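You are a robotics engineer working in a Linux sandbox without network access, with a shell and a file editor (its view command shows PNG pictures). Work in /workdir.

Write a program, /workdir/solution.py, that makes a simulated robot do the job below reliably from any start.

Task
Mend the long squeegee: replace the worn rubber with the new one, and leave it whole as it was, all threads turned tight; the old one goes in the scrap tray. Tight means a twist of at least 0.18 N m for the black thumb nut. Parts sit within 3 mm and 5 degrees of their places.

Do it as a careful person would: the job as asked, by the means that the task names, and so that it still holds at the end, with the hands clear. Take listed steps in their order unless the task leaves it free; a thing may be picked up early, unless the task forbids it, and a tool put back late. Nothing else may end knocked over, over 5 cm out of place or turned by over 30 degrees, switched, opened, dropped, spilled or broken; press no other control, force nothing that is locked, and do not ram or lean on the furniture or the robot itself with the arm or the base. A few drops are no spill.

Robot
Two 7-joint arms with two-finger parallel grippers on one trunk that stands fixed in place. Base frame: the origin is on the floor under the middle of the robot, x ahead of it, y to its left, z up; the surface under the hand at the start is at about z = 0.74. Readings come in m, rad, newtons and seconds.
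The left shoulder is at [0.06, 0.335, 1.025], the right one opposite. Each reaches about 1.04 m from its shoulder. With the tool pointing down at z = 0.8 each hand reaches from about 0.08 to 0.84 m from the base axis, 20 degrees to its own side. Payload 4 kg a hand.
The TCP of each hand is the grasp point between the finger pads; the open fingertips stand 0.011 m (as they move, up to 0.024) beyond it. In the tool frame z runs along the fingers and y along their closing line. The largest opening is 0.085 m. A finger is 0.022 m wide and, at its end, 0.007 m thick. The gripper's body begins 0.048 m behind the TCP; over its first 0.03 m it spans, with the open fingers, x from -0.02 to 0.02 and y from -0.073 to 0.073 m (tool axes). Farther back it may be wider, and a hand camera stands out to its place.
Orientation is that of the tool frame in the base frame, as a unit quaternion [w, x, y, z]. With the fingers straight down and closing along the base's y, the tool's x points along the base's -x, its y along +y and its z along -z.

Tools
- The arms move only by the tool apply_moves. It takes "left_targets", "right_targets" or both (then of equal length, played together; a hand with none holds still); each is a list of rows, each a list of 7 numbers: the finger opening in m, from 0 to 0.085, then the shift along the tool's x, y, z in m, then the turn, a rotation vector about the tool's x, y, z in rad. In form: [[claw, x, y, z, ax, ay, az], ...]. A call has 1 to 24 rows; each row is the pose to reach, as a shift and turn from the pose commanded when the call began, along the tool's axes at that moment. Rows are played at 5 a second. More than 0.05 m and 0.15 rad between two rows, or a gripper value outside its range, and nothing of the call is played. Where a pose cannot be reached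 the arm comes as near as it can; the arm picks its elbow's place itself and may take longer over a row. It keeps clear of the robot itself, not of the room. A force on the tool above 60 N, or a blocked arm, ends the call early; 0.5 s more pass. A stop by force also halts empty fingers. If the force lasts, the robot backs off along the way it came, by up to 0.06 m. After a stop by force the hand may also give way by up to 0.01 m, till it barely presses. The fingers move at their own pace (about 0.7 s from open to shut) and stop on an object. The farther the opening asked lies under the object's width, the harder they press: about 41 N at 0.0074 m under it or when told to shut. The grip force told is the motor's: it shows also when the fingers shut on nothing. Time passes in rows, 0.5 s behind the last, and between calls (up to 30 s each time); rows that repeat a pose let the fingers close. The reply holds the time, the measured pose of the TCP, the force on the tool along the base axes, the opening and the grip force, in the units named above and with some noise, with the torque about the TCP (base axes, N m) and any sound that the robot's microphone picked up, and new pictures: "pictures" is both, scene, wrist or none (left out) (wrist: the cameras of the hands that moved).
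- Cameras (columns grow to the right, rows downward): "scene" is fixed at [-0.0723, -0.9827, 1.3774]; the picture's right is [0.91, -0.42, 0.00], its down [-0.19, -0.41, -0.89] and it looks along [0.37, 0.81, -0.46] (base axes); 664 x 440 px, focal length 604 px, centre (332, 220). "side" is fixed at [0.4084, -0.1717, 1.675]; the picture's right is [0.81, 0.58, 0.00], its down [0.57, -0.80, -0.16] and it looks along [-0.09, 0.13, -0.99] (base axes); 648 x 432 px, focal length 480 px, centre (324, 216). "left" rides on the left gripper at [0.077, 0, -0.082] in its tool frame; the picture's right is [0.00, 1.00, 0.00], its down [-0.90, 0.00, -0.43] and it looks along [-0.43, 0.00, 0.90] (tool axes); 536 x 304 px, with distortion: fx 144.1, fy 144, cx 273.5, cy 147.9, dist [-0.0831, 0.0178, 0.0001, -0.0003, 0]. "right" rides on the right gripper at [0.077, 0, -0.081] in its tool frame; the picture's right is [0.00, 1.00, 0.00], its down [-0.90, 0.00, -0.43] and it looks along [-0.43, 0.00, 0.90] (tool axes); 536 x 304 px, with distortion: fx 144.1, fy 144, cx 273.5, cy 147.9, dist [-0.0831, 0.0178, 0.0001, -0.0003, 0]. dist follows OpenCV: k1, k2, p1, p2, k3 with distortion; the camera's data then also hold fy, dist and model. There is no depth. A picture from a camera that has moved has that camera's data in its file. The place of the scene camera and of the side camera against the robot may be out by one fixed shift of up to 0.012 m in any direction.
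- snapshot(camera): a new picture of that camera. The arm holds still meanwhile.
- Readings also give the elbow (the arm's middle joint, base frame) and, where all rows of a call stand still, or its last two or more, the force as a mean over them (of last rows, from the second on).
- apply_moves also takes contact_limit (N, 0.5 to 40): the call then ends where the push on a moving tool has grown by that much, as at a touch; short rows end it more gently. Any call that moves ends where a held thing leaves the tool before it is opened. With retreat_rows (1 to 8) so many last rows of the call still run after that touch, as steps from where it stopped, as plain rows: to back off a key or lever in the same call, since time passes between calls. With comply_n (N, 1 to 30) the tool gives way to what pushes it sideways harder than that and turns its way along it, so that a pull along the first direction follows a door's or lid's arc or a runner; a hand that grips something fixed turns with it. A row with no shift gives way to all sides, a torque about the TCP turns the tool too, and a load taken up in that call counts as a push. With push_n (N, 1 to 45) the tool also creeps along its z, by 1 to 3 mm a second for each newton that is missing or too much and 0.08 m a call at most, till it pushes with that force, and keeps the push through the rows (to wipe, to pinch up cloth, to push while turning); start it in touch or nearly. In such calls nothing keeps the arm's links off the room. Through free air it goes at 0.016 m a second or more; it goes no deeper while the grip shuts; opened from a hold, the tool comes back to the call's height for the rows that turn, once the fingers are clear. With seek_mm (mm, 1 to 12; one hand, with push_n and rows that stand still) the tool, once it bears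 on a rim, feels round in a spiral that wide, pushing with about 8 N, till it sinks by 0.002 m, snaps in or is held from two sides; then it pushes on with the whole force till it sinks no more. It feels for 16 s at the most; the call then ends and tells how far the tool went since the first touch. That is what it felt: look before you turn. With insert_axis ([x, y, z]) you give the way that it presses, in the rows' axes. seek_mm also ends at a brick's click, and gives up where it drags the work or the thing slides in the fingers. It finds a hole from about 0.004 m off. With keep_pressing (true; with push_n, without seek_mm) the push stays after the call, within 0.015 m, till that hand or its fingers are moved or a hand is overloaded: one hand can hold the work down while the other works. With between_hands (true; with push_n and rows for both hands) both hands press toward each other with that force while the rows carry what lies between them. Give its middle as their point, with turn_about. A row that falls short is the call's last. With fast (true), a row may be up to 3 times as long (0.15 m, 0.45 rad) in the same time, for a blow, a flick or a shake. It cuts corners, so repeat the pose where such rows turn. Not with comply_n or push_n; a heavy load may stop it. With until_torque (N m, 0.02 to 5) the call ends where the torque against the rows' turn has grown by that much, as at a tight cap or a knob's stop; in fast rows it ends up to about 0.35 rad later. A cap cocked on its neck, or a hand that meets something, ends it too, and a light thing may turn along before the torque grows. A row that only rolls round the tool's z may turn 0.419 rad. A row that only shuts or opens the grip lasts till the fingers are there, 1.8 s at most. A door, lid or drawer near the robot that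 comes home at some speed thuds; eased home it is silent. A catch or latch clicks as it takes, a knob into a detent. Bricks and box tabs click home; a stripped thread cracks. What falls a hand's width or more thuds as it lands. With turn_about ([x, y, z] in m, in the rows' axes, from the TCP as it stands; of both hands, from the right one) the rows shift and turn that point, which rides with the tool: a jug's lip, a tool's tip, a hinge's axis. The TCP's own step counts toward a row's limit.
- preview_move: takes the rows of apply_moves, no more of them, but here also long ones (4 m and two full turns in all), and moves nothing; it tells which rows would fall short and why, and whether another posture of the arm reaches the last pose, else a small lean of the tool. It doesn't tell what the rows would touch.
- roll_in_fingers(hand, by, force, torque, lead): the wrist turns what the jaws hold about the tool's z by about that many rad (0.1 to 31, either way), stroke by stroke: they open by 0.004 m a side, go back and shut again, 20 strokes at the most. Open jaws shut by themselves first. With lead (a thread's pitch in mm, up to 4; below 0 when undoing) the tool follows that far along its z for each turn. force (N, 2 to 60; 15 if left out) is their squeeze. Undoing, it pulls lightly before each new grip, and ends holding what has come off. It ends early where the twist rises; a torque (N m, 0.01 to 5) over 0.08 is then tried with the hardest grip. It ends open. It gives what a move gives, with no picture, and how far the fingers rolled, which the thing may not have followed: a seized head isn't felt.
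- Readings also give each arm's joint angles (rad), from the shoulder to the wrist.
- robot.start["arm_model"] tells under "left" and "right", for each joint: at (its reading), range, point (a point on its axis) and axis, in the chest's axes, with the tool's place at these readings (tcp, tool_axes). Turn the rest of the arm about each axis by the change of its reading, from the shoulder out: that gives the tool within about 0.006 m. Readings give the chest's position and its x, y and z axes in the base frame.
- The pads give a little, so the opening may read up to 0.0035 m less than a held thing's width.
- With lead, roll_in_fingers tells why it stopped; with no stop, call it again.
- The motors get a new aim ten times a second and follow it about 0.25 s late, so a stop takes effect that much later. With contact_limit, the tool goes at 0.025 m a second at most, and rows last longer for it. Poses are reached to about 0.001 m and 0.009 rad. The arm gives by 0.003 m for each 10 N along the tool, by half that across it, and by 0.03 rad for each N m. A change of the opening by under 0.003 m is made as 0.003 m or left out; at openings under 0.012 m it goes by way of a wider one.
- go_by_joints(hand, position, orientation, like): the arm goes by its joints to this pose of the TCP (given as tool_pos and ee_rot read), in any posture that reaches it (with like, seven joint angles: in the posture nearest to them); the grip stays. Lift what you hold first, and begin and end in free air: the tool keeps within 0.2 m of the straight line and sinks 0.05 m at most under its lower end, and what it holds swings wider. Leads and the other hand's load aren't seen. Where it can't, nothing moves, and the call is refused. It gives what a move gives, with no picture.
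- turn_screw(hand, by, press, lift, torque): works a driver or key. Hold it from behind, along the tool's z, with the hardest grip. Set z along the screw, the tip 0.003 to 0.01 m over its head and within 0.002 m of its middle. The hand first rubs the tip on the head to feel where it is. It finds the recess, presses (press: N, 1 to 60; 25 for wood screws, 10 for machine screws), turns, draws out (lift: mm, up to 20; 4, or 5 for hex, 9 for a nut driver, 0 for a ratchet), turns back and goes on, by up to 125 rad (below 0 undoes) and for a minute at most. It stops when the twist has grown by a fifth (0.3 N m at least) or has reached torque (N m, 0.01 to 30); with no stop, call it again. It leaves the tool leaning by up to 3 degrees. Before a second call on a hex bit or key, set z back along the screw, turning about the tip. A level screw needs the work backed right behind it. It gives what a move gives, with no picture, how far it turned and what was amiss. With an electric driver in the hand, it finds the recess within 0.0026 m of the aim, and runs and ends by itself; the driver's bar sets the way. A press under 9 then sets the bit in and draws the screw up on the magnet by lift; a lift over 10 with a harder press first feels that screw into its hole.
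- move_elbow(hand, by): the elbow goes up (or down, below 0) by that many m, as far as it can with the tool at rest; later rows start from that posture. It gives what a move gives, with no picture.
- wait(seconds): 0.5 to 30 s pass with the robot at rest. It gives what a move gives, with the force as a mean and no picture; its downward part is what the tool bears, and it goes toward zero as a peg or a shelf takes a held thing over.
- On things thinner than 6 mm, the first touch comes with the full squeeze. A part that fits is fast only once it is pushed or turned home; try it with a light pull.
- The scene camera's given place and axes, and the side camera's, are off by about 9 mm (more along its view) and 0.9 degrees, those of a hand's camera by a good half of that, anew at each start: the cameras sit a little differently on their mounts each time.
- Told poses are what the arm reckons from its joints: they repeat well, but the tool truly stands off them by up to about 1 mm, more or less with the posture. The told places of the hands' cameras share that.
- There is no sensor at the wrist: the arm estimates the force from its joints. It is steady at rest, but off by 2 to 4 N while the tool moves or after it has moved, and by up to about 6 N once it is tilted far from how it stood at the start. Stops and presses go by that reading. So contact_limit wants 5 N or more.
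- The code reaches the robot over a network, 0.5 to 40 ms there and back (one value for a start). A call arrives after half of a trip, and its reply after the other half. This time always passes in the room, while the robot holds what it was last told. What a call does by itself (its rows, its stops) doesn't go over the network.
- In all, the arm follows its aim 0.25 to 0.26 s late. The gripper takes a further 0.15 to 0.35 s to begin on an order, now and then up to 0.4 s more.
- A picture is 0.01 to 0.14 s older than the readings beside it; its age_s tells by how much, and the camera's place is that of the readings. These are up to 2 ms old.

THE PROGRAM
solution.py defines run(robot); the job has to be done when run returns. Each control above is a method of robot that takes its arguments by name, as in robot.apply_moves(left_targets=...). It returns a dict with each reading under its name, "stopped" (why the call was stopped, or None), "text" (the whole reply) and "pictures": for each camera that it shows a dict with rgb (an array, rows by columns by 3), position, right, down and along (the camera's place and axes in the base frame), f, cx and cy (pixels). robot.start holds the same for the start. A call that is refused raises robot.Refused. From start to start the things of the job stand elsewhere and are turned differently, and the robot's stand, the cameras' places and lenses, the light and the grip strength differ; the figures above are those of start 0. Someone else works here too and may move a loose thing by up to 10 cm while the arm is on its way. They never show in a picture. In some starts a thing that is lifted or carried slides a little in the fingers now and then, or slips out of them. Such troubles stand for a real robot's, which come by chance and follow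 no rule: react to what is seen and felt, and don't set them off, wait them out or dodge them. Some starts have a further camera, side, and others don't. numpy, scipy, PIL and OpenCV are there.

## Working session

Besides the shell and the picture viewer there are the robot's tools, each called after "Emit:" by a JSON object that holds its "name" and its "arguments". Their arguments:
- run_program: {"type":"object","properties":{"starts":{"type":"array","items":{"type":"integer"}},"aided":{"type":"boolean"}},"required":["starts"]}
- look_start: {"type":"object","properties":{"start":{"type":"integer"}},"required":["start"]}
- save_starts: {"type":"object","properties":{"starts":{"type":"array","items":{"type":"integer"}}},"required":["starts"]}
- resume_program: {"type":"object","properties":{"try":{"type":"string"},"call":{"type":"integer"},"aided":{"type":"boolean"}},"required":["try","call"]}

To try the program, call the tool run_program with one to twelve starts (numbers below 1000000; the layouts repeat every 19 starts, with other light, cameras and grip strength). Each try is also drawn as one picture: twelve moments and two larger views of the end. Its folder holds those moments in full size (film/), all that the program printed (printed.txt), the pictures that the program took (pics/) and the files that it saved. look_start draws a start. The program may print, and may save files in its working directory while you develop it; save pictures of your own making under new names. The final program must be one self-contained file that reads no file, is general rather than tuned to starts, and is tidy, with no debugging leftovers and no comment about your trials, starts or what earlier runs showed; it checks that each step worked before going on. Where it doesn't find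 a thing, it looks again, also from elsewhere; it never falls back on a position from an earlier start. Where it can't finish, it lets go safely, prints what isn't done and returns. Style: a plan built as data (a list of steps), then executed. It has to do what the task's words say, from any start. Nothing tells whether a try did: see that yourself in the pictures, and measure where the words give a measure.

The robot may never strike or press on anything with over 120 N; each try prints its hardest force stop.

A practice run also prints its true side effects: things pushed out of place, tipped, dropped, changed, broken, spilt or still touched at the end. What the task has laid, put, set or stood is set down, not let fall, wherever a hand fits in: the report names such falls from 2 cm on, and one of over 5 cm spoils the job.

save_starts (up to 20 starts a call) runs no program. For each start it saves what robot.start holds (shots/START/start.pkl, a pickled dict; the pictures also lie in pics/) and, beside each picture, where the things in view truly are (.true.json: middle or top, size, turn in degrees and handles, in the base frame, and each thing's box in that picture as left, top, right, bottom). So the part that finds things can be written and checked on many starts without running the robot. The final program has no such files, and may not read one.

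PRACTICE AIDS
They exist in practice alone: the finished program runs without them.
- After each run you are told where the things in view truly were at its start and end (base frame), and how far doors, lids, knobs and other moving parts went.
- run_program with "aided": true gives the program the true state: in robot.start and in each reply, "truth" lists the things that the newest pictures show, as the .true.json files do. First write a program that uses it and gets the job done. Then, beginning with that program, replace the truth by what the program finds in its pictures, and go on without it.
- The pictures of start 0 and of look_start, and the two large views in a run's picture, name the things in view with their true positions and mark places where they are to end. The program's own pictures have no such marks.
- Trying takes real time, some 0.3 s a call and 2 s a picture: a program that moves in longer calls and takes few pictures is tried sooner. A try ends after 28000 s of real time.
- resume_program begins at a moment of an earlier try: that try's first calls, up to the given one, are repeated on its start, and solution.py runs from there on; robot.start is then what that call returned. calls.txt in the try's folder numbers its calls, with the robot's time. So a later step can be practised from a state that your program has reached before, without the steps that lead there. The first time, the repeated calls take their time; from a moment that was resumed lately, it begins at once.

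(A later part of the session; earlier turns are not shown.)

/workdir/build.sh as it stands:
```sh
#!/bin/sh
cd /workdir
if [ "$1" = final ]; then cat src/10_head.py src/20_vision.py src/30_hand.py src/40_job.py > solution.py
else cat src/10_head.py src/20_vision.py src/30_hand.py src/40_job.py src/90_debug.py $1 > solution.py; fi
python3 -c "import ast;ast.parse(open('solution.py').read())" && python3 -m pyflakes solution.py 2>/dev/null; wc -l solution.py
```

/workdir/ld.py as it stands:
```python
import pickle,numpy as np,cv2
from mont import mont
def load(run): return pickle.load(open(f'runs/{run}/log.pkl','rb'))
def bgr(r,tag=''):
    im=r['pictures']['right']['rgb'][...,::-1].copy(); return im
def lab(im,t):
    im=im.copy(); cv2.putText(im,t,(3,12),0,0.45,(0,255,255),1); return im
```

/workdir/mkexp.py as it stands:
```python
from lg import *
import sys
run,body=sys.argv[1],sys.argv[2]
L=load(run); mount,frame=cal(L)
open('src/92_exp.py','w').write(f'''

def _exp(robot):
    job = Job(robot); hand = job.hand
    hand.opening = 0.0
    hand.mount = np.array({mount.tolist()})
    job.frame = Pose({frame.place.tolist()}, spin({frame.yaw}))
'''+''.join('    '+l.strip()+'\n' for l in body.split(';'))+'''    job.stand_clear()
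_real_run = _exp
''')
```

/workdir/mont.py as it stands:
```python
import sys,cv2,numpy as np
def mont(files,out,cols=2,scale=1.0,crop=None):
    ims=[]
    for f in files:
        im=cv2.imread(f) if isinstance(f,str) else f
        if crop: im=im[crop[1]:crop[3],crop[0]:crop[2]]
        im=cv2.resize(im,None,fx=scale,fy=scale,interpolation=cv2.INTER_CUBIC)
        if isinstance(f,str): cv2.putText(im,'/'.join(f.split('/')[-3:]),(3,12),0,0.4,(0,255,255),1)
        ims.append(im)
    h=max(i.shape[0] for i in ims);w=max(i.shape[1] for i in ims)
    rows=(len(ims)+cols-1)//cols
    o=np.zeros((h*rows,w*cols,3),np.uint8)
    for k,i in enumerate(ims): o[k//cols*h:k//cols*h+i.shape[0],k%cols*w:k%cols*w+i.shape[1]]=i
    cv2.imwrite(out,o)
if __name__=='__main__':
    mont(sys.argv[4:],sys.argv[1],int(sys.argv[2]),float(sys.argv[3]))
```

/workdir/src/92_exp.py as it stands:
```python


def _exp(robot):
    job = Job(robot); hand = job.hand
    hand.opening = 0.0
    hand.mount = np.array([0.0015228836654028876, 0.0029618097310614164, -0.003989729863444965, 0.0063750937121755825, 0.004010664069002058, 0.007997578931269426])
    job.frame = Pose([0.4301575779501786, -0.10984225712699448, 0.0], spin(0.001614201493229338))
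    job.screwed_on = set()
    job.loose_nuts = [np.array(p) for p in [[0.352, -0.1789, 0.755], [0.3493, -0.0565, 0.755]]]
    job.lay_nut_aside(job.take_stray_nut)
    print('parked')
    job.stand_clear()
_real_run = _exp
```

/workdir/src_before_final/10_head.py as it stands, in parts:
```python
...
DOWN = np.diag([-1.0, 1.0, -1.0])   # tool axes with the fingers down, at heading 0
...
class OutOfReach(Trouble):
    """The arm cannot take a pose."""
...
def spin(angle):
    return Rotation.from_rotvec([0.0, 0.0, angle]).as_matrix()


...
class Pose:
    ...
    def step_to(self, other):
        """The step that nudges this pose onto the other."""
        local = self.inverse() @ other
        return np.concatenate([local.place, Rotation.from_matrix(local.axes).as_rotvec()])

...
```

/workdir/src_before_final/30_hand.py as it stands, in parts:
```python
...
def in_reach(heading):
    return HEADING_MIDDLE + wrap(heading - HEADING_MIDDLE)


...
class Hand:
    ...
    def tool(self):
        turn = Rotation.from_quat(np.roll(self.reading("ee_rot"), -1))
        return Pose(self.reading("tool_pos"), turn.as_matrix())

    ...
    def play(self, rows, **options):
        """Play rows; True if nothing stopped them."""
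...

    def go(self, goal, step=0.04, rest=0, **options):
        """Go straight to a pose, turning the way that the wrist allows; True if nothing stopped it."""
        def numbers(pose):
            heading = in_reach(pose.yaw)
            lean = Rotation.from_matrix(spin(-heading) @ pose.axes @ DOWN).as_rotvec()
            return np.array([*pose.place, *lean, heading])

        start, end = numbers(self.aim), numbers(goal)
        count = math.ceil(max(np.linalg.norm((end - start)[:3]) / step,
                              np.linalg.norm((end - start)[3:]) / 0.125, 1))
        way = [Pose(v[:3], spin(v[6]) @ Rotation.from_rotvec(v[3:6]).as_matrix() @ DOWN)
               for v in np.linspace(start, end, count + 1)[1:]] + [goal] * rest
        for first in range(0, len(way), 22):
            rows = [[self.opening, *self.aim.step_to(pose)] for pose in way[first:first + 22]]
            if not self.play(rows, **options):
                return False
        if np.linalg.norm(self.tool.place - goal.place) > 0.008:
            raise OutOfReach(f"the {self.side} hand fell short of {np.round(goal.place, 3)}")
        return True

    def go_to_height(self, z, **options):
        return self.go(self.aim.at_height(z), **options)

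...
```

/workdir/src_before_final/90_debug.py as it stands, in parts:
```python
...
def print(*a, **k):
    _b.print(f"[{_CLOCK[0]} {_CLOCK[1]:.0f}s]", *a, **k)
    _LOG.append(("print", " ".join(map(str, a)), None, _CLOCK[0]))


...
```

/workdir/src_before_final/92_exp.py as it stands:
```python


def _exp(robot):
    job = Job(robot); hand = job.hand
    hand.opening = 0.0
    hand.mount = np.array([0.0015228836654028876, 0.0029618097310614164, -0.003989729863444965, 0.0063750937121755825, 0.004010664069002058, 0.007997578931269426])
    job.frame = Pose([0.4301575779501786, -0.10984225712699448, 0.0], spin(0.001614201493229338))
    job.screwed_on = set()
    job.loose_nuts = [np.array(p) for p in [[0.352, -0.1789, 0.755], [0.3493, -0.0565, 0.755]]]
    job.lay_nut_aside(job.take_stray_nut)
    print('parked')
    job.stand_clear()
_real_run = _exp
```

Emit:
{"name": "run_program", "arguments": {"starts": [68,69,70,71,72,73,74,75]}}

```text
start 68: the program ran to its end; ended at 988 s after 541 calls; force stops 0; side effects: none; picture: runs/035_start68/film.png
truly, at the start (base frame, m): new rubber middle [0.399, 0.131, 0.744], turned -129.0 degrees; clamp bar middle [0.53, -0.06, 0.775], turned -90.0 degrees; black thumb nut middle [0.53, 0.01, 0.786], turned -90.0 degrees; black thumb nut middle [0.53, -0.06, 0.786], turned -90.0 degrees; black thumb nut middle [0.53, -0.13, 0.786], turned -90.0 degrees; worn rubber middle [0.519, -0.06, 0.766], turned -90.0 degrees; scrap top [0.385, -0.151, 0.744], turned -81.0 degrees; scrap tray middle [0.385, -0.151, 0.752], turned -81.0 degrees; long squeegee middle [0.563, -0.06, 0.768], turned -90.0 degrees; green bundle middle [0.515, -0.4, 0.748], turned 0.0 degrees; orange bundle middle [0.515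, -0.475, 0.748], turned 0.0 degrees; red frame clip middle [0.424, 0.315, 0.748], turned -90.0 degrees; red frame clip middle [0.356, 0.315, 0.748], turned -90.0 degrees; yellow mesh panel middle [0.565, 0.313, 0.75], turned 0.0 degrees; squeegee leaflet middle [0.747, 0.016, 0.873], turned -95.0 degrees; red frame clip middle [0.424, 0.375, 0.748], turned -90.0 degrees
truly, at the end (base frame, m): new rubber middle [0.519, -0.059, 0.766], turned -90.0 degrees; clamp bar middle [0.531, -0.059, 0.775], turned -90.0 degrees; black thumb nut middle [0.531, 0.011, 0.786], turned 28.0 degrees; black thumb nut middle [0.53, -0.059, 0.786], turned 25.0 degrees; black thumb nut middle [0.53, -0.129, 0.786], turned 21.0 degrees; worn rubber middle [0.385, -0.15, 0.748], turned -82.0 degrees; scrap top [0.385, -0.151, 0.744], turned -81.0 degrees; corner pin middle [0.385, 0.513, 0.76], turned -90.0 degrees; corner pin middle [0.385, 0.469, 0.76], turned -90.0 degrees; red frame clip middle [0.356, 0.375, 0.748], turned -90.0 degrees; red frame clip middle [0.424, 0.375, 0.748], turned -90.0 degrees; red frame clip middle [0.356, 0.315, 0.748], turned -90.0 degrees; red frame clip middle [0.424, 0.315, 0.748], turned -90.0 degrees; short frame bar middle [0.355, 0.75, 0.75], turned -90.0 degrees; short frame bar middle [0.407, 0.75, 0.75], turned -90.0 degrees; scrap tray middle [0.385, -0.151, 0.752], turned -81.0 degrees
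Done: get the arms ready
Done: find the squeegee
Done: find the new rubber
Done: find the scrap tray
Done: unscrew nut 1 and lay it aside
Done: unscrew nut 2 and lay it aside
Done: unscrew nut 3 and lay it aside
Done: take off the clamp bar
Done: put the worn rubber in the scrap tray
Done: fit the new rubber
Done: put back the clamp bar
The nut is tight with 0.41 N m.
Done: screw nut 3 on tight
The nut is tight with 0.62 N m.
Done: screw nut 2 on tight
The nut is tight with 0.53 N m.
Done: screw nut 1 on tight
Done: look the squeegee over
Done: see that the worn rubber is in the scrap tray
Done: take the hand clear

start 69: the program ran to its end; ended at 1054 s after 592 calls; force stops 0; side effects: none; picture: runs/035_start69/film.png
truly, at the start (base frame, m): new rubber middle [0.418, 0.194, 0.744], turned 47.0 degrees; clamp bar middle [0.48, -0.01, 0.775], turned -90.0 degrees; black thumb nut middle [0.48, 0.06, 0.786], turned -90.0 degrees; black thumb nut middle [0.48, -0.01, 0.786], turned -90.0 degrees; black thumb nut middle [0.48, -0.08, 0.786], turned -90.0 degrees; worn rubber middle [0.469, -0.01, 0.766], turned -90.0 degrees; scrap top [0.338, -0.131, 0.744], turned -76.0 degrees; green bundle middle [0.465, -0.35, 0.748], turned 0.0 degrees; yellow mesh panel middle [0.515, 0.363, 0.75], turned 0.0 degrees; scrap tray middle [0.338, -0.131, 0.752], turned -76.0 degrees; long squeegee middle [0.513, -0.01, 0.768], turned -90.0 degrees; orange bundle middle [0.465, -0.425, 0.748], turned 0.0 degrees; red frame clip middle [0.374, 0.365, 0.748], turned -90.0 degrees; squeegee leaflet middle [0.742, -0.022, 0.873], turned -95.0 degrees; red frame clip middle [0.306, 0.365, 0.748], turned -90.0 degrees; red frame clip middle [0.374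, 0.425, 0.748], turned -90.0 degrees
truly, at the end (base frame, m): new rubber middle [0.47, -0.011, 0.766], turned -90.0 degrees; clamp bar middle [0.48, -0.01, 0.775], turned -90.0 degrees; black thumb nut middle [0.481, 0.06, 0.786], turned 42.0 degrees; black thumb nut middle [0.48, -0.01, 0.786], turned 40.0 degrees; black thumb nut middle [0.48, -0.08, 0.786], turned -13.0 degrees; worn rubber middle [0.337, -0.131, 0.748], turned -77.0 degrees; scrap top [0.338, -0.131, 0.744], turned -76.0 degrees; corner pin middle [0.335, 0.519, 0.76], turned -90.0 degrees; corner pin middle [0.335, 0.563, 0.76], turned -90.0 degrees; red frame clip middle [0.374, 0.425, 0.748], turned -90.0 degrees; red frame clip middle [0.306, 0.425, 0.748], turned -90.0 degrees; red frame clip middle [0.374, 0.365, 0.748], turned -90.0 degrees; red frame clip middle [0.306, 0.365, 0.748], turned -90.0 degrees; yellow mesh panel middle [0.515, 0.363, 0.75], turned 0.0 degrees; scrap tray middle [0.338, -0.131, 0.752], turned -76.0 degrees; long frame bar middle [0.507, 0.74, 0.75], turned 0.0 degrees
truly, parts that move: white sample box left side turns from 90 (shut) to 0 (open) degrees: 0 at the start, 0 to 0 on the way, 0 at the end; white sample box left back ear turns from 90 (shut) to 0 (open) degrees: 0 at the start, 0 to 0 on the way, 0 at the end
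Done: get the arms ready
Done: find the squeegee
Done: find the new rubber
Done: find the scrap tray
Done: unscrew nut 1 and lay it aside
Done: unscrew nut 2 and lay it aside
Done: unscrew nut 3 and lay it aside
Done: take off the clamp bar
Done: put the worn rubber in the scrap tray
Done: fit the new rubber
Done: put back the clamp bar
The nut is tight with 0.32 N m.
Done: screw nut 3 on tight
The nut is tight with 0.47 N m.
Done: screw nut 2 on tight
Trying again: the nut has slid in the fingers.
The nut is tight with 0.48 N m.
Done: screw nut 1 on tight
Done: look the squeegee over
Done: see that the worn rubber is in the scrap tray
Done: take the hand clear

start 70: the program ran to its end; ended at 1071 s after 594 calls; force stops 0; side effects: none; picture: runs/035_start70/film.png
truly, at the start (base frame, m): new rubber middle [0.383, 0.059, 0.744], turned -90.0 degrees; clamp bar middle [0.48, -0.11, 0.775], turned -90.0 degrees; black thumb nut middle [0.48, -0.04, 0.786], turned -90.0 degrees; black thumb nut middle [0.48, -0.11, 0.786], turned -90.0 degrees; black thumb nut middle [0.48, -0.18, 0.786], turned -90.0 degrees; worn rubber middle [0.469, -0.11, 0.766], turned -90.0 degrees; scrap top [0.364, -0.228, 0.744], turned -89.0 degrees; green bundle middle [0.465, -0.45, 0.748], turned 0.0 degrees; scrap tray middle [0.364, -0.228, 0.752], turned -89.0 degrees; orange bundle middle [0.465, -0.525, 0.748], turned 0.0 degrees; long squeegee middle [0.513, -0.11, 0.768], turned -90.0 degrees; yellow mesh panel middle [0.515, 0.263, 0.75], turned 0.0 degrees; red frame clip middle [0.374, 0.265, 0.748], turned -90.0 degrees; white sample box left side middle [0.466, -0.607, 0.741], turned to 0.0 degrees (shut 90.0, open 0.0); red frame clip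 middle [0.306, 0.265, 0.748], turned -90.0 degrees; white sample box left front ear middle [0.378, -0.607, 0.741], turned to -0.0 degrees (shut 90.0, open 0.0)
truly, at the end (base frame, m): new rubber middle [0.469, -0.11, 0.766], turned -90.0 degrees; clamp bar middle [0.479, -0.11, 0.775], turned -90.0 degrees; black thumb nut middle [0.481, -0.04, 0.786], turned 25.0 degrees; black thumb nut middle [0.48, -0.11, 0.786], turned 19.0 degrees; black thumb nut middle [0.48, -0.18, 0.786], turned 16.0 degrees; worn rubber middle [0.364, -0.227, 0.748], turned -88.0 degrees; scrap top [0.364, -0.228, 0.744], turned -89.0 degrees; corner pin middle [0.335, 0.463, 0.76], turned -90.0 degrees; corner pin middle [0.335, 0.419, 0.76], turned -90.0 degrees; short frame bar middle [0.357, 0.7, 0.75], turned -90.0 degrees; short frame bar middle [0.305, 0.7, 0.75], turned -90.0 degrees; long frame bar middle [0.507, 0.64, 0.75], turned 0.0 degrees; red frame clip middle [0.374, 0.325, 0.748], turned -90.0 degrees; red frame clip middle [0.306, 0.325, 0.748], turned -90.0 degrees; long frame bar middle [0.507, 0.692, 0.75], turned 0.0 degrees; scrap tray middle [0.364, -0.228, 0.752], turned -89.0 degrees
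truly, parts that move: white sample box left side turns from 90 (shut) to 0 (open) degrees: 0 at the start, 0 to 0 on the way, 0 at the end; white sample box left front ear turns from 90 (shut) to 0 (open) degrees: -0 at the start, -0 to -0 on the way, -0 at the end; white sample box left back ear turns from 90 (shut) to 0 (open) degrees: 0 at the start, 0 to 0 on the way, 0 at the end
Done: get the arms ready
Done: find the squeegee
Done: find the new rubber
Done: find the scrap tray
Done: unscrew nut 1 and lay it aside
Done: unscrew nut 2 and lay it aside
Done: unscrew nut 3 and lay it aside
Done: take off the clamp bar
Done: put the worn rubber in the scrap tray
Done: fit the new rubber
Done: put back the clamp bar
The nut is tight with 0.50 N m.
Done: screw nut 3 on tight
The nut is tight with 0.54 N m.
Done: screw nut 2 on tight
The nut is tight with 0.53 N m.
Done: screw nut 1 on tight
Done: look the squeegee over
Done: see that the worn rubber is in the scrap tray
Done: take the hand clear

start 71: the program ran to its end; ended at 1036 s after 575 calls; force stops 0; side effects: none; picture: runs/035_start71/film.png
truly, at the start (base frame, m): new rubber middle [0.327, 0.255, 0.744], turned -97.0 degrees; clamp bar middle [0.43, 0.09, 0.775], turned -90.0 degrees; black thumb nut middle [0.43, 0.16, 0.786], turned -90.0 degrees; black thumb nut middle [0.43, 0.09, 0.786], turned -90.0 degrees; black thumb nut middle [0.43, 0.02, 0.786], turned -90.0 degrees; worn rubber middle [0.419, 0.09, 0.766], turned -90.0 degrees; scrap top [0.289, -0.034, 0.744], turned -102.0 degrees; long squeegee middle [0.463, 0.09, 0.768], turned -90.0 degrees; green bundle middle [0.415, -0.25, 0.748], turned 0.0 degrees; yellow mesh panel middle [0.465, 0.463,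 0.75], turned 0.0 degrees; squeegee leaflet middle [0.713, 0.13, 0.873], turned -103.0 degrees; red frame clip middle [0.324, 0.465, 0.748], turned -90.0 degrees; scrap tray middle [0.289, -0.034, 0.752], turned -102.0 degrees; orange bundle middle [0.415, -0.325, 0.748], turned 0.0 degrees; red frame clip middle [0.256, 0.465, 0.748], turned -90.0 degrees; red frame clip middle [0.324, 0.525, 0.748], turned -90.0 degrees
truly, at the end (base frame, m): new rubber middle [0.419, 0.089, 0.766], turned -90.0 degrees; clamp bar middle [0.43, 0.089, 0.775], turned -90.0 degrees; black thumb nut middle [0.431, 0.16, 0.786], turned 48.0 degrees; black thumb nut middle [0.43, 0.09, 0.786], turned 24.0 degrees; black thumb nut middle [0.43, 0.02, 0.786], turned 14.0 degrees; worn rubber middle [0.29, -0.033, 0.748], turned -102.0 degrees; scrap top [0.289, -0.034, 0.744], turned -102.0 degrees; red frame clip middle [0.324, 0.525, 0.748], turned -90.0 degrees; red frame clip middle [0.324, 0.465, 0.748], turned -90.0 degrees; corner pin middle [0.285, 0.619, 0.76], turned -90.0 degrees; red frame clip middle [0.256, 0.525, 0.748], turned -90.0 degrees; red frame clip middle [0.256, 0.465, 0.748], turned -90.0 degrees; yellow mesh panel middle [0.465, 0.463, 0.75], turned 0.0 degrees; corner pin middle [0.285, 0.663, 0.76], turned -90.0 degrees; green bundle middle [0.415, -0.25, 0.748], turned 0.0 degrees; orange bundle middle [0.415, -0.325, 0.748], turned 0.0 degrees
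truly, parts that move: white sample box left back ear turns from 90 (shut) to 0 (open) degrees: 0 at the start, 0 to 0 on the way, 0 at the end
Done: get the arms ready
Done: find the squeegee
Done: find the new rubber
Done: find the scrap tray
Done: unscrew nut 1 and lay it aside
Done: unscrew nut 2 and lay it aside
Done: unscrew nut 3 and lay it aside
Done: take off the clamp bar
Done: put the worn rubber in the scrap tray
Done: fit the new rubber
Done: put back the clamp bar
The nut is tight with 0.30 N m.
Done: screw nut 3 on tight
The nut is tight with 0.44 N m.
Done: screw nut 2 on tight
The nut is tight with 0.37 N m.
Done: screw nut 1 on tight
Done: look the squeegee over
Done: see that the worn rubber is in the scrap tray
Done: take the hand clear

start 72: the program ran to its end; ended at 1030 s after 574 calls; force stops 0; side effects: none; picture: runs/035_start72/film.png
truly, at the start (base frame, m): new rubber middle [0.351, 0.151, 0.744], turned -70.0 degrees; clamp bar middle [0.48, -0.06, 0.775], turned -90.0 degrees; black thumb nut middle [0.48, 0.01, 0.786], turned -90.0 degrees; black thumb nut middle [0.48, -0.06, 0.786], turned -90.0 degrees; black thumb nut middle [0.48, -0.13, 0.786], turned -90.0 degrees; worn rubber middle [0.469, -0.06, 0.766], turned -90.0 degrees; scrap top [0.364, -0.194, 0.744], turned -85.0 degrees; yellow mesh panel middle [0.515, 0.313, 0.75], turned 0.0 degrees; green bundle middle [0.465, -0.4, 0.748], turned 0.0 degrees; scrap tray middle [0.364, -0.194, 0.752], turned -85.0 degrees; red frame clip middle [0.374, 0.315, 0.748], turned -90.0 degrees; squeegee leaflet middle [0.726, -0.027, 0.873], turned -81.0 degrees; long squeegee middle [0.513, -0.06, 0.768], turned -90.0 degrees; orange bundle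 middle [0.465, -0.475, 0.748], turned 0.0 degrees; red frame clip middle [0.374, 0.375, 0.748], turned -90.0 degrees; red frame clip middle [0.306, 0.315, 0.748], turned -90.0 degrees
truly, at the end (base frame, m): new rubber middle [0.469, -0.06, 0.766], turned -90.0 degrees; clamp bar middle [0.481, -0.06, 0.775], turned -90.0 degrees; black thumb nut middle [0.481, 0.011, 0.786], turned 37.0 degrees; black thumb nut middle [0.48, -0.059, 0.786], turned 38.0 degrees; black thumb nut middle [0.48, -0.129, 0.786], turned 21.0 degrees; worn rubber middle [0.366, -0.195, 0.748], turned -85.0 degrees; scrap top [0.365, -0.194, 0.744], turned -85.0 degrees; corner pin middle [0.335, 0.513, 0.76], turned -90.0 degrees; corner pin middle [0.335, 0.469, 0.76], turned -90.0 degrees; red frame clip middle [0.374, 0.375, 0.748], turned -90.0 degrees; red frame clip middle [0.306, 0.375, 0.748], turned -90.0 degrees; red frame clip middle [0.374, 0.315, 0.748], turned -90.0 degrees; red frame clip middle [0.306, 0.315, 0.748], turned -90.0 degrees; long frame bar middle [0.507, 0.69, 0.75], turned 0.0 degrees; short frame bar middle [0.357, 0.75, 0.75], turned -90.0 degrees; short frame bar middle [0.305, 0.75, 0.75], turned -90.0 degrees
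Done: get the arms ready
Done: find the squeegee
Done: find the new rubber
Done: find the scrap tray
Done: unscrew nut 1 and lay it aside
Done: unscrew nut 2 and lay it aside
Done: unscrew nut 3 and lay it aside
Done: take off the clamp bar
Done: put the worn rubber in the scrap tray
Done: fit the new rubber
Done: put back the clamp bar
The nut is tight with 0.47 N m.
Done: screw nut 3 on tight
The nut is tight with 0.55 N m.
Done: screw nut 2 on tight
The nut is tight with 0.30 N m.
Done: screw nut 1 on tight
Done: look the squeegee over
Done: see that the worn rubber is in the scrap tray
Done: take the hand clear

start 73: the program ran to its end; ended at 1023 s after 558 calls; force stops 0; side effects: none; picture: runs/035_start73/film.png
truly, at the start (base frame, m): new rubber middle [0.453, 0.161, 0.744], turned 166.0 degrees; clamp bar middle [0.48, -0.06, 0.775], turned -90.0 degrees; black thumb nut middle [0.48, 0.01, 0.786], turned -90.0 degrees; black thumb nut middle [0.48, -0.06, 0.786], turned -90.0 degrees; black thumb nut middle [0.48, -0.13, 0.786], turned -90.0 degrees; worn rubber middle [0.469, -0.06, 0.766], turned -90.0 degrees; scrap top [0.336, -0.141, 0.744], turned -102.0 degrees; squeegee leaflet middle [0.733, -0.027, 0.873], turned -97.0 degrees; long squeegee middle [0.513, -0.06, 0.768], turned -90.0 degrees; yellow mesh panel middle [0.515, 0.313, 0.75], turned 0.0 degrees; scrap tray middle [0.336, -0.141, 0.752], turned -102.0 degrees; red frame clip middle [0.374, 0.315, 0.748], turned -90.0 degrees; green bundle middle [0.465, -0.4, 0.748], turned 0.0 degrees; red frame clip middle [0.306, 0.315, 0.748], turned -90.0 degrees; red frame clip middle [0.374, 0.375, 0.748], turned -90.0 degrees; red frame clip middle [0.306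, 0.375, 0.748], turned -90.0 degrees
truly, at the end (base frame, m): new rubber middle [0.469, -0.06, 0.766], turned -90.0 degrees; clamp bar middle [0.48, -0.06, 0.775], turned -90.0 degrees; black thumb nut middle [0.481, 0.01, 0.786], turned 35.0 degrees; black thumb nut middle [0.48, -0.06, 0.786], turned 32.0 degrees; black thumb nut middle [0.48, -0.13, 0.786], turned 35.0 degrees; worn rubber middle [0.337, -0.142, 0.748], turned -101.0 degrees; scrap top [0.337, -0.142, 0.744], turned -102.0 degrees; corner pin middle [0.335, 0.513, 0.76], turned -90.0 degrees; corner pin middle [0.335, 0.469, 0.76], turned -90.0 degrees; red frame clip middle [0.374, 0.375, 0.748], turned -90.0 degrees; red frame clip middle [0.306, 0.375, 0.748], turned -90.0 degrees; red frame clip middle [0.374, 0.315, 0.748], turned -90.0 degrees; red frame clip middle [0.306, 0.315, 0.748], turned -90.0 degrees; long frame bar middle [0.507, 0.69, 0.75], turned 0.0 degrees; short frame bar middle [0.357, 0.75, 0.75], turned -90.0 degrees; short frame bar middle [0.305, 0.75, 0.75], turned -90.0 degrees
Done: get the arms ready
Done: find the squeegee
Done: find the new rubber
Done: find the scrap tray
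Done: unscrew nut 1 and lay it aside
Done: unscrew nut 2 and lay it aside
Done: unscrew nut 3 and lay it aside
Done: take off the clamp bar
Done: put the worn rubber in the scrap tray
Done: fit the new rubber
Done: put back the clamp bar
The nut is tight with 0.53 N m.
Done: screw nut 3 on tight
The nut is tight with 0.62 N m.
Done: screw nut 2 on tight
The nut is tight with 0.59 N m.
Done: screw nut 1 on tight
Done: look the squeegee over
Done: see that the worn rubber is in the scrap tray
Done: take the hand clear

start 74: the program ran to its end; ended at 1022 s after 569 calls; force stops 0; side effects: none; picture: runs/035_start74/film.png
truly, at the start (base frame, m): new rubber middle [0.327, 0.125, 0.744], turned 83.0 degrees; clamp bar middle [0.43, -0.06, 0.775], turned -90.0 degrees; black thumb nut middle [0.43, 0.01, 0.786], turned -90.0 degrees; black thumb nut middle [0.43, -0.06, 0.786], turned -90.0 degrees; black thumb nut middle [0.43, -0.13, 0.786], turned -90.0 degrees; worn rubber middle [0.419, -0.06, 0.766], turned -90.0 degrees; scrap top [0.301, -0.191, 0.744], turned -97.0 degrees; long squeegee middle [0.463, -0.06, 0.768], turned -90.0 degrees; squeegee leaflet middle [0.677, -0.006, 0.873], turned -86.0 degrees; yellow mesh panel middle [0.465, 0.313, 0.75], turned 0.0 degrees; green bundle middle [0.415, -0.4, 0.748], turned 0.0 degrees; red frame clip middle [0.324, 0.315, 0.748], turned -90.0 degrees; scrap tray middle [0.301, -0.191, 0.752], turned -97.0 degrees; orange bundle middle [0.415, -0.475, 0.748], turned 0.0 degrees; red frame clip middle [0.256, 0.315, 0.748], turned -90.0 degrees; red frame clip middle [0.324, 0.375, 0.748], turned -90.0 degrees
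truly, at the end (base frame, m): new rubber middle [0.419, -0.059, 0.766], turned -90.0 degrees; clamp bar middle [0.431, -0.059, 0.775], turned -90.0 degrees; black thumb nut middle [0.431, 0.011, 0.786], turned 24.0 degrees; black thumb nut middle [0.43, -0.059, 0.786], turned 13.0 degrees; black thumb nut middle [0.43, -0.129, 0.786], turned 11.0 degrees; worn rubber middle [0.301, -0.191, 0.748], turned -97.0 degrees; scrap top [0.301, -0.191, 0.744], turned -97.0 degrees; corner pin middle [0.285, 0.513, 0.76], turned -90.0 degrees; corner pin middle [0.285, 0.469, 0.76], turned -90.0 degrees; red frame clip middle [0.324, 0.375, 0.748], turned -90.0 degrees; red frame clip middle [0.256, 0.375, 0.748], turned -90.0 degrees; long frame bar middle [0.457, 0.69, 0.75], turned 0.0 degrees; red frame clip middle [0.324, 0.315, 0.748], turned -90.0 degrees; red frame clip middle [0.256, 0.315, 0.748], turned -90.0 degrees; yellow mesh panel middle [0.465, 0.313, 0.75], turned 0.0 degrees; short frame bar middle [0.307, 0.75, 0.75], turned -90.0 degrees
Done: get the arms ready
Done: find the squeegee
Done: find the new rubber
Done: find the scrap tray
Done: unscrew nut 1 and lay it aside
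Done: unscrew nut 2 and lay it aside
Done: unscrew nut 3 and lay it aside
Done: take off the clamp bar
Done: put the worn rubber in the scrap tray
Done: fit the new rubber
Done: put back the clamp bar
The nut is tight with 0.37 N m.
Done: screw nut 3 on tight
The nut is tight with 0.72 N m.
Done: screw nut 2 on tight
The nut is tight with 0.30 N m.
Done: screw nut 1 on tight
Done: look the squeegee over
Done: see that the worn rubber is in the scrap tray
Done: take the hand clear

start 75: the program ran to its end; ended at 575 s after 305 calls; force stops 0; side effects: none; picture: runs/035_start75/film.png
truly, at the start (base frame, m): new rubber middle [0.341, 0.16, 0.744], turned 89.0 degrees; clamp bar middle [0.48, -0.06, 0.775], turned -90.0 degrees; black thumb nut middle [0.48, 0.01, 0.786], turned -90.0 degrees; black thumb nut middle [0.48, -0.06, 0.786], turned -90.0 degrees; black thumb nut middle [0.48, -0.13, 0.786], turned -90.0 degrees; worn rubber middle [0.469, -0.06, 0.766], turned -90.0 degrees; scrap top [0.329, -0.114, 0.744], turned -91.0 degrees; green bundle middle [0.465, -0.4, 0.748], turned 0.0 degrees; orange bundle middle [0.465, -0.475, 0.748], turned 0.0 degrees; yellow mesh panel middle [0.515, 0.313, 0.75], turned 0.0 degrees; white sample box left back ear middle [0.553, -0.557, 0.741], turned to 0.0 degrees (shut 90.0, open 0.0); red frame clip middle [0.374, 0.315, 0.748], turned -90.0 degrees; white sample box left side middle [0.466, -0.557, 0.741], turned to 0.0 degrees (shut 90.0, open 0.0); squeegee leaflet middle [0.734, -0.012, 0.873], turned -91.0 degrees; long squeegee middle [0.513, -0.06, 0.768], turned -90.0 degrees; white sample box left lid wing middle [0.64, -0.568, 0.741], turned to 0.0 degrees (shut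 90.0, open 0.0)
truly, at the end (base frame, m): new rubber middle [0.469, -0.059, 0.766], turned -90.0 degrees; clamp bar middle [0.538, -0.06, 0.777], turned -91.0 degrees; black thumb nut middle [0.465, 0.105, 0.747], turned 53.0 degrees; black thumb nut middle [0.399, 0.036, 0.747], turned 53.0 degrees; black thumb nut middle [0.465, -0.225, 0.747], turned 55.0 degrees; worn rubber middle [0.332, -0.114, 0.748], turned -90.0 degrees; scrap top [0.33, -0.114, 0.744], turned -91.0 degrees; long squeegee middle [0.513, -0.06, 0.768], turned -90.0 degrees; corner pin middle [0.335, 0.513, 0.76], turned -90.0 degrees; corner pin middle [0.335, 0.469, 0.76], turned -90.0 degrees; scrap tray middle [0.33, -0.114, 0.752], turned -91.0 degrees; squeegee leaflet middle [0.734, -0.012, 0.873], turned -91.0 degrees; red frame clip middle [0.374, 0.375, 0.748], turned -90.0 degrees; red frame clip middle [0.306, 0.375, 0.748], turned -90.0 degrees; red frame clip middle [0.374, 0.315, 0.748], turned -90.0 degrees; red frame clip middle [0.306, 0.315, 0.748], turned -90.0 degrees
truly, parts that move: white sample box left back ear turns from 90 (shut) to 0 (open) degrees: 0 at the start, 0 to 0 on the way, 0 at the end; white sample box left side turns from 90 (shut) to 0 (open) degrees: 0 at the start, 0 to 0 on the way, 0 at the end; white sample box left lid wing turns from 90 (shut) to 0 (open) degrees: 0 at the start, 0 to 0 on the way, 0 at the end; white sample box left front ear turns from 90 (shut) to 0 (open) degrees: -0 at the start, -0 to -0 on the way, -0 at the end
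Done: get the arms ready
Done: find the squeegee
Done: find the new rubber
Done: find the scrap tray
Done: unscrew nut 1 and lay it aside
Done: unscrew nut 2 and lay it aside
Done: unscrew nut 3 and lay it aside
Done: take off the clamp bar
Done: put the worn rubber in the scrap tray
Could not fit the new rubber: the right hand fell short of [ 0.47  -0.059  0.803].
Done: lower what the hand may hold
Done: let go
Not done: fit the new rubber; put back the clamp bar; screw nut 3 on tight; screw nut 2 on tight; screw nut 1 on tight; look the squeegee over; see that the worn rubber is in the scrap tray; take the hand clear
```

```bash
cd /workdir && tail -32 runs/035_start75/calls.txt | cut -c1-150; ls runs/035_start75/pics | grep png | tail -6 | tr '\n' ' '; python3 - <<'E'
import glob,json,cv2
from mont import mont
from ld import lab
fs=sorted(glob.glob('runs/035_start75/pics/*_right.png'))[-4:]
mont([lab(cv2.imread(f),f[-13:]) for f in fs],'v/a.png',2)
E
./build.sh
```

```text
274 515.3 s apply_moves
275 516.2 s apply_moves
276 517.1 s apply_moves
277 518.0 s apply_moves
278 519.0 s apply_moves
279 519.9 s apply_moves
280 523.2 s apply_moves
281 524.1 s apply_moves
282 525.0 s apply_moves
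283 525.9 s apply_moves
284 526.8 s apply_moves
285 527.7 s apply_moves
286 528.7 s apply_moves
287 530.5 s apply_moves
288 533.2 s apply_moves
289 538.1 s apply_moves
290 539.4 s apply_moves
291 540.1 s apply_moves
292 541.1 s apply_moves
293 542.0 s apply_moves
294 542.9 s apply_moves
295 543.8 s apply_moves
296 544.8 s apply_moves
297 545.7 s apply_moves
298 548.0 s apply_moves
299 548.7 s apply_moves
300 568.6 s apply_moves
301 569.3 s apply_moves
302 571.3 s apply_moves
303 572.4 s apply_moves
304 573.5 s apply_moves
305 575.0 s apply_moves
278_right.png 290_right.png 298_right.png 309_right.png 315_right.png 334_right.png 1609 solution.py
```

View /workdir/v/a.png

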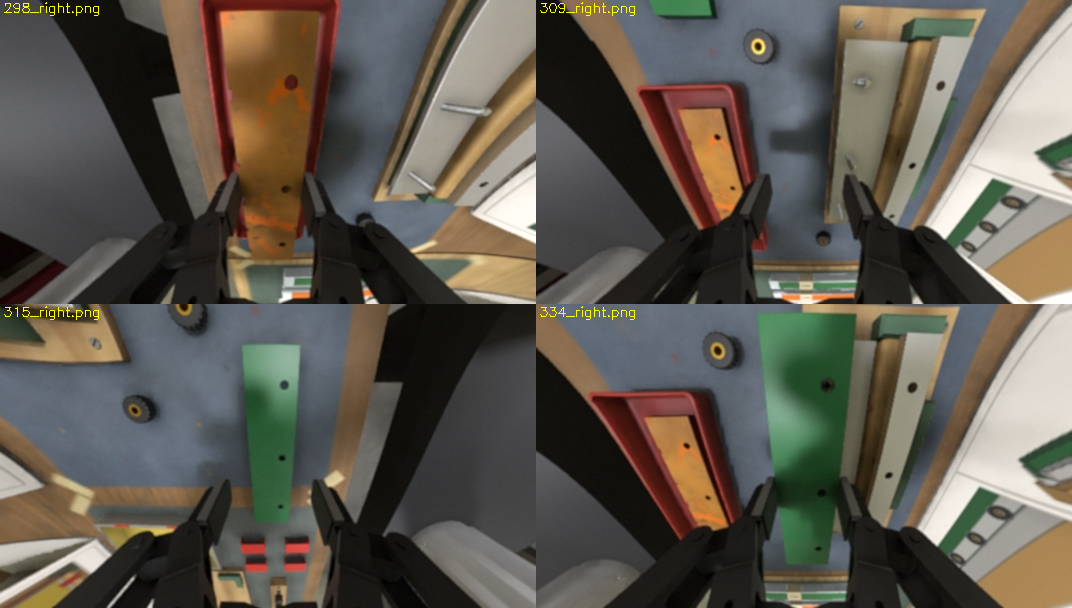

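Emit:
{"name": "run_program", "arguments": {"starts": [75]}}

```text
start 75: the program ran to its end; ended at 1122 s after 635 calls; force stops 0; side effects: none; picture: runs/036_start75/film.png
truly, at the start (base frame, m): new rubber middle [0.341, 0.16, 0.744], turned 89.0 degrees; clamp bar middle [0.48, -0.06, 0.775], turned -90.0 degrees; black thumb nut middle [0.48, 0.01, 0.786], turned -90.0 degrees; black thumb nut middle [0.48, -0.06, 0.786], turned -90.0 degrees; black thumb nut middle [0.48, -0.13, 0.786], turned -90.0 degrees; worn rubber middle [0.469, -0.06, 0.766], turned -90.0 degrees; scrap top [0.329, -0.114, 0.744], turned -91.0 degrees; green bundle middle [0.465, -0.4, 0.748], turned 0.0 degrees; orange bundle middle [0.465, -0.475, 0.748], turned 0.0 degrees; yellow mesh panel middle [0.515, 0.313, 0.75], turned 0.0 degrees; white sample box left back ear middle [0.553, -0.557, 0.741], turned to 0.0 degrees (shut 90.0, open 0.0); red frame clip middle [0.374, 0.315, 0.748], turned -90.0 degrees; white sample box left side middle [0.466, -0.557, 0.741], turned to 0.0 degrees (shut 90.0, open 0.0); squeegee leaflet middle [0.734, -0.012, 0.873], turned -91.0 degrees; long squeegee middle [0.513, -0.06, 0.768], turned -90.0 degrees; white sample box left lid wing middle [0.64, -0.568, 0.741], turned to 0.0 degrees (shut 90.0, open 0.0)
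truly, at the end (base frame, m): new rubber middle [0.47, -0.059, 0.766], turned -90.0 degrees; clamp bar middle [0.481, -0.059, 0.775], turned -90.0 degrees; black thumb nut middle [0.481, 0.011, 0.786], turned 7.0 degrees; black thumb nut middle [0.48, -0.059, 0.786], turned 15.0 degrees; black thumb nut middle [0.48, -0.129, 0.786], turned 17.0 degrees; worn rubber middle [0.334, -0.115, 0.748], turned -91.0 degrees; scrap top [0.331, -0.114, 0.744], turned -91.0 degrees; corner pin middle [0.335, 0.513, 0.76], turned -90.0 degrees; corner pin middle [0.335, 0.469, 0.76], turned -90.0 degrees; red frame clip middle [0.374, 0.375, 0.748], turned -90.0 degrees; red frame clip middle [0.306, 0.375, 0.748], turned -90.0 degrees; red frame clip middle [0.374, 0.315, 0.748], turned -90.0 degrees; red frame clip middle [0.306, 0.315, 0.748], turned -90.0 degrees; long frame bar middle [0.507, 0.69, 0.75], turned 0.0 degrees; short frame bar middle [0.357, 0.75, 0.75], turned -90.0 degrees; short frame bar middle [0.305, 0.75, 0.75], turned -90.0 degrees
truly, parts that move: white sample box left back ear turns from 90 (shut) to 0 (open) degrees: 0 at the start, 0 to 0 on the way, 0 at the end; white sample box left side turns from 90 (shut) to 0 (open) degrees: 0 at the start, 0 to 0 on the way, 0 at the end; white sample box left lid wing turns from 90 (shut) to 0 (open) degrees: 0 at the start, 0 to 0 on the way, 0 at the end; white sample box left front ear turns from 90 (shut) to 0 (open) degrees: -0 at the start, -0 to -0 on the way, -0 at the end
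................................................................................................................................................................................................................................................................................................................................................................................................................................................................................................................................................................................................................................................................................................................................................................................................................................................................................................................................................................................................................................................................................................................................................................................................................................................................................................................................................................................................................................................................................................................................................................................................................................................................................................................................................................................................................................................................................................................................................................................................................................................................................................................................................................................................................................................................................................................................................................................................................................................................................................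.....................................................................
['Done: take the hand clear']
```

```bash
cd /workdir && grep -a -v -E '^\.\.\.|Done:' runs/036_start75/printed.txt | cut -c1-220; cat > solution.py <<'E'
def run(robot):
    s = robot.start
    print({k: v for k, v in s.items() if k in ("clock", "stopped", "right_tool_pos", "right_force", "right_width") or "touch" in k})
E
```

```text
[354 608s] Trying again: the nut is not where it was laid.
[474 816s] The nut is tight with 0.56 N m.
[542 956s] The nut is tight with 0.45 N m.
[623 1110s] The nut is tight with 0.58 N m.
```

Emit:
{"name": "resume_program", "arguments": {"try": "035_start75", "call": 300}}

```text
start 75: the program ran to its end; ended at 569 s after 0 calls; force stops 0; side effects: sq holder is still touched; sq rubber is still touched; picture: runs/037_start75/film.png
truly, at the start (base frame, m): new rubber middle [0.341, 0.16, 0.744], turned 89.0 degrees; clamp bar middle [0.48, -0.06, 0.775], turned -90.0 degrees; black thumb nut middle [0.48, 0.01, 0.786], turned -90.0 degrees; black thumb nut middle [0.48, -0.06, 0.786], turned -90.0 degrees; black thumb nut middle [0.48, -0.13, 0.786], turned -90.0 degrees; worn rubber middle [0.469, -0.06, 0.766], turned -90.0 degrees; scrap top [0.329, -0.114, 0.744], turned -91.0 degrees; green bundle middle [0.465, -0.4, 0.748], turned 0.0 degrees; orange bundle middle [0.465, -0.475, 0.748], turned 0.0 degrees; yellow mesh panel middle [0.515, 0.313, 0.75], turned 0.0 degrees; white sample box left back ear middle [0.553, -0.557, 0.741], turned to 0.0 degrees (shut 90.0, open 0.0); red frame clip middle [0.374, 0.315, 0.748], turned -90.0 degrees; white sample box left side middle [0.466, -0.557, 0.741], turned to 0.0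 degrees (shut 90.0, open 0.0); squeegee leaflet middle [0.734, -0.012, 0.873], turned -91.0 degrees; long squeegee middle [0.513, -0.06, 0.768], turned -90.0 degrees; white sample box left lid wing middle [0.64, -0.568, 0.741], turned to 0.0 degrees (shut 90.0, open 0.0)
truly, at the end (base frame, m): new rubber middle [0.47, -0.058, 0.767], turned -91.0 degrees; clamp bar middle [0.538, -0.06, 0.777], turned -91.0 degrees; black thumb nut middle [0.465, 0.105, 0.747], turned 53.0 degrees; black thumb nut middle [0.399, 0.036, 0.747], turned 53.0 degrees; black thumb nut middle [0.465, -0.225, 0.747], turned 55.0 degrees; worn rubber middle [0.332, -0.114, 0.748], turned -90.0 degrees; scrap top [0.33, -0.114, 0.744], turned -91.0 degrees; long squeegee middle [0.513, -0.06, 0.768], turned -90.0 degrees; scrap tray middle [0.33, -0.114, 0.752], turned -91.0 degrees; corner pin middle [0.335, 0.513, 0.76], turned -90.0 degrees; corner pin middle [0.335, 0.469, 0.76], turned -90.0 degrees; squeegee leaflet middle [0.734, -0.012, 0.873], turned -91.0 degrees; red frame clip middle [0.374, 0.375, 0.748], turned -90.0 degrees; red frame clip middle [0.306, 0.375, 0.748], turned -90.0 degrees; red frame clip middle [0.374, 0.315, 0.748], turned -90.0 degrees; red frame clip middle [0.306, 0.315, 0.748], turned -90.0 degrees
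truly, parts that move: white sample box left back ear turns from 90 (shut) to 0 (open) degrees: 0 at the start, 0 to 0 on the way, 0 at the end; white sample box left side turns from 90 (shut) to 0 (open) degrees: 0 at the start, 0 to 0 on the way, 0 at the end; white sample box left lid wing turns from 90 (shut) to 0 (open) degrees: 0 at the start, 0 to 0 on the way, 0 at the end; white sample box left front ear turns from 90 (shut) to 0 (open) degrees: -0 at the start, -0 to -0 on the way, -0 at the end
{'stopped': None, 'clock': 568.6, 'right_tool_pos': [0.47, -0.0587, 0.7836], 'right_force': [-14.0, -5.3, 9.5], 'right_width': 0.044, 'the right tool went since the first touch': [0.001, 0.0004, -0.0003]}
```

```bash
cd /workdir && cat > solution.py <<'E'
def run(robot):
    s = robot.start
    print({k: v for k, v in s.items() if k in ("clock", "stopped", "right_tool_pos", "right_ee_rot", "right_force", "right_width") or "touch" in k})
    print(s["text"][:500])
    for i in range(2):
        r = robot.apply_moves(right_targets=[[0.055, 0, 0, 0, 0, 0, 0]] * 3)
        print(r["right_tool_pos"], r["right_force"], r["right_width"], r["stopped"])
E
```

```text
(no output)
```

Emit:
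{"name": "resume_program", "arguments": {"try": "035_start75", "call": 303}}

```text
start 75: the program ran to its end; ended at 575 s after 2 calls; force stops 0; side effects: none; picture: runs/038_start75/film.png
truly, at the start (base frame, m): new rubber middle [0.341, 0.16, 0.744], turned 89.0 degrees; clamp bar middle [0.48, -0.06, 0.775], turned -90.0 degrees; black thumb nut middle [0.48, 0.01, 0.786], turned -90.0 degrees; black thumb nut middle [0.48, -0.06, 0.786], turned -90.0 degrees; black thumb nut middle [0.48, -0.13, 0.786], turned -90.0 degrees; worn rubber middle [0.469, -0.06, 0.766], turned -90.0 degrees; scrap top [0.329, -0.114, 0.744], turned -91.0 degrees; green bundle middle [0.465, -0.4, 0.748], turned 0.0 degrees; orange bundle middle [0.465, -0.475, 0.748], turned 0.0 degrees; yellow mesh panel middle [0.515, 0.313, 0.75], turned 0.0 degrees; white sample box left back ear middle [0.553, -0.557, 0.741], turned to 0.0 degrees (shut 90.0, open 0.0); red frame clip middle [0.374, 0.315, 0.748], turned -90.0 degrees; white sample box left side middle [0.466, -0.557, 0.741], turned to 0.0 degrees (shut 90.0, open 0.0); squeegee leaflet middle [0.734, -0.012, 0.873], turned -91.0 degrees; long squeegee middle [0.513, -0.06, 0.768], turned -90.0 degrees; white sample box left lid wing middle [0.64, -0.568, 0.741], turned to 0.0 degrees (shut 90.0, open 0.0)
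truly, at the end (base frame, m): new rubber middle [0.469, -0.059, 0.766], turned -90.0 degrees; clamp bar middle [0.538, -0.06, 0.777], turned -91.0 degrees; black thumb nut middle [0.465, 0.105, 0.747], turned 53.0 degrees; black thumb nut middle [0.399, 0.036, 0.747], turned 53.0 degrees; black thumb nut middle [0.465, -0.225, 0.747], turned 55.0 degrees; worn rubber middle [0.332, -0.114, 0.748], turned -90.0 degrees; scrap top [0.33, -0.114, 0.744], turned -91.0 degrees; long squeegee middle [0.513, -0.06, 0.768], turned -90.0 degrees; scrap tray middle [0.33, -0.114, 0.752], turned -91.0 degrees; corner pin middle [0.335, 0.513, 0.76], turned -90.0 degrees; corner pin middle [0.335, 0.469, 0.76], turned -90.0 degrees; squeegee leaflet middle [0.734, -0.012, 0.873], turned -91.0 degrees; red frame clip middle [0.374, 0.375, 0.748], turned -90.0 degrees; red frame clip middle [0.306, 0.375, 0.748], turned -90.0 degrees; red frame clip middle [0.374, 0.315, 0.748], turned -90.0 degrees; red frame clip middle [0.306, 0.315, 0.748], turned -90.0 degrees
truly, parts that move: white sample box left back ear turns from 90 (shut) to 0 (open) degrees: 0 at the start, 0 to 0 on the way, 0 at the end; white sample box left side turns from 90 (shut) to 0 (open) degrees: 0 at the start, 0 to 0 on the way, 0 at the end; white sample box left lid wing turns from 90 (shut) to 0 (open) degrees: 0 at the start, 0 to 0 on the way, 0 at the end
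{'stopped': None, 'clock': 572.4, 'right_tool_pos': [0.4774, -0.057, 0.8004], 'right_ee_rot': [-0.001, 0.724, 0.69, 0.006], 'right_force': [-1.3, 1.2, -0.8], 'right_width': 0.0555}
clock: 572.4
left_tool_pos: [0.36, 0.5189, 1.0005]
left_ee_rot: [0.001, 0.001, 1.0, -0.001]
left_force: [-0.4, 0.6, 0.1]
left_ft_torque: [0.02, -0.15, -0.12]
left_width: 0.0853
left_grasp_force: 0.0
left_joint angles: [-1.541, 0.564, -1.478, 1.806, 0.579, 1.321, 3.063]
left_elbow: [0.055, 0.55, 1.384]
right_tool_pos: [0.4774, -0.057, 0.8004]
right_ee_rot: [-0.001, 0.724, 0.69, 0.006]
right_force: [-1.3, 1.2, -0.8]
right_ft_torque: [-0.01, 0.04, -0.19]
right_width: 0.0555
right_grasp_force: 0.0
r
[0.4773, -0.0569, 0.8003] [-1.0, 1.2, -0.7] 0.0555 None
[0.4773, -0.0569, 0.8002] [-1.0, 1.2, -0.8] 0.0555 None
```

```bash
cd /workdir && python3 - <<'E'
p='src/30_hand.py'; s=open(p).read()
old=s[s.index('    def go(self, goal'):s.index('    def go_to_height(')]
new='''    def way_to(self, goal, step):
        """Poses on the straight way to a goal, turning the way that the wrist allows."""
        def numbers(pose):
            heading = in_reach(pose.yaw)
            lean = Rotation.from_matrix(spin(-heading) @ pose.axes @ DOWN).as_rotvec()
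            return np.array([*pose.place, *lean, heading])

        start, end = numbers(self.aim), numbers(goal)
        count = math.ceil(max(np.linalg.norm((end - start)[:3]) / step,
                              np.linalg.norm((end - start)[3:]) / 0.125, 1))
        return [Pose(v[:3], spin(v[6]) @ Rotation.from_rotvec(v[3:6]).as_matrix() @ DOWN)
                for v in np.linspace(start, end, count + 1)[1:]]

    def go(self, goal, step=0.04, rest=0, **options):
        """Go to a pose; True if nothing stopped it.  After a push the robot may count its rows
        from beside the aim, so a miss is made good once."""
        for _ in range(2):
            way = self.way_to(goal, step) + [goal] * rest
            for first in range(0, len(way), 22):
                rows = [[self.opening, *self.aim.step_to(pose)] for pose in way[first:first + 22]]
                if not self.play(rows, **options):
                    return False
            if np.linalg.norm(self.tool.place - goal.place) < 0.008:
                return True
        raise OutOfReach(f"the {self.side} hand fell short of {np.round(goal.place, 3)}")

'''
s=s.replace(old,new); open(p,'w').write(s)
E
python3 mkexp.py 036_start75 'job.screwed_on = set(); job.hold(NEW, job.seat(NEW), hand.width); job.feel_down(hand.aim.at_height(0.7825), limit=8); print(hand.tool.place, hand.reading("force")); job.release(); print(hand.tool.place); print("seated", job.lies_uppermost(NEW)); job.strips[BAR] = job.frame @ Pose([HANDLE_MIDDLE, 0, HANDLE_Z + 0.008], np.eye(3)); job.put_back_bar(); print("bar laid")' && ./build.sh src/92_exp.py
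```

```text
1634 solution.py
```

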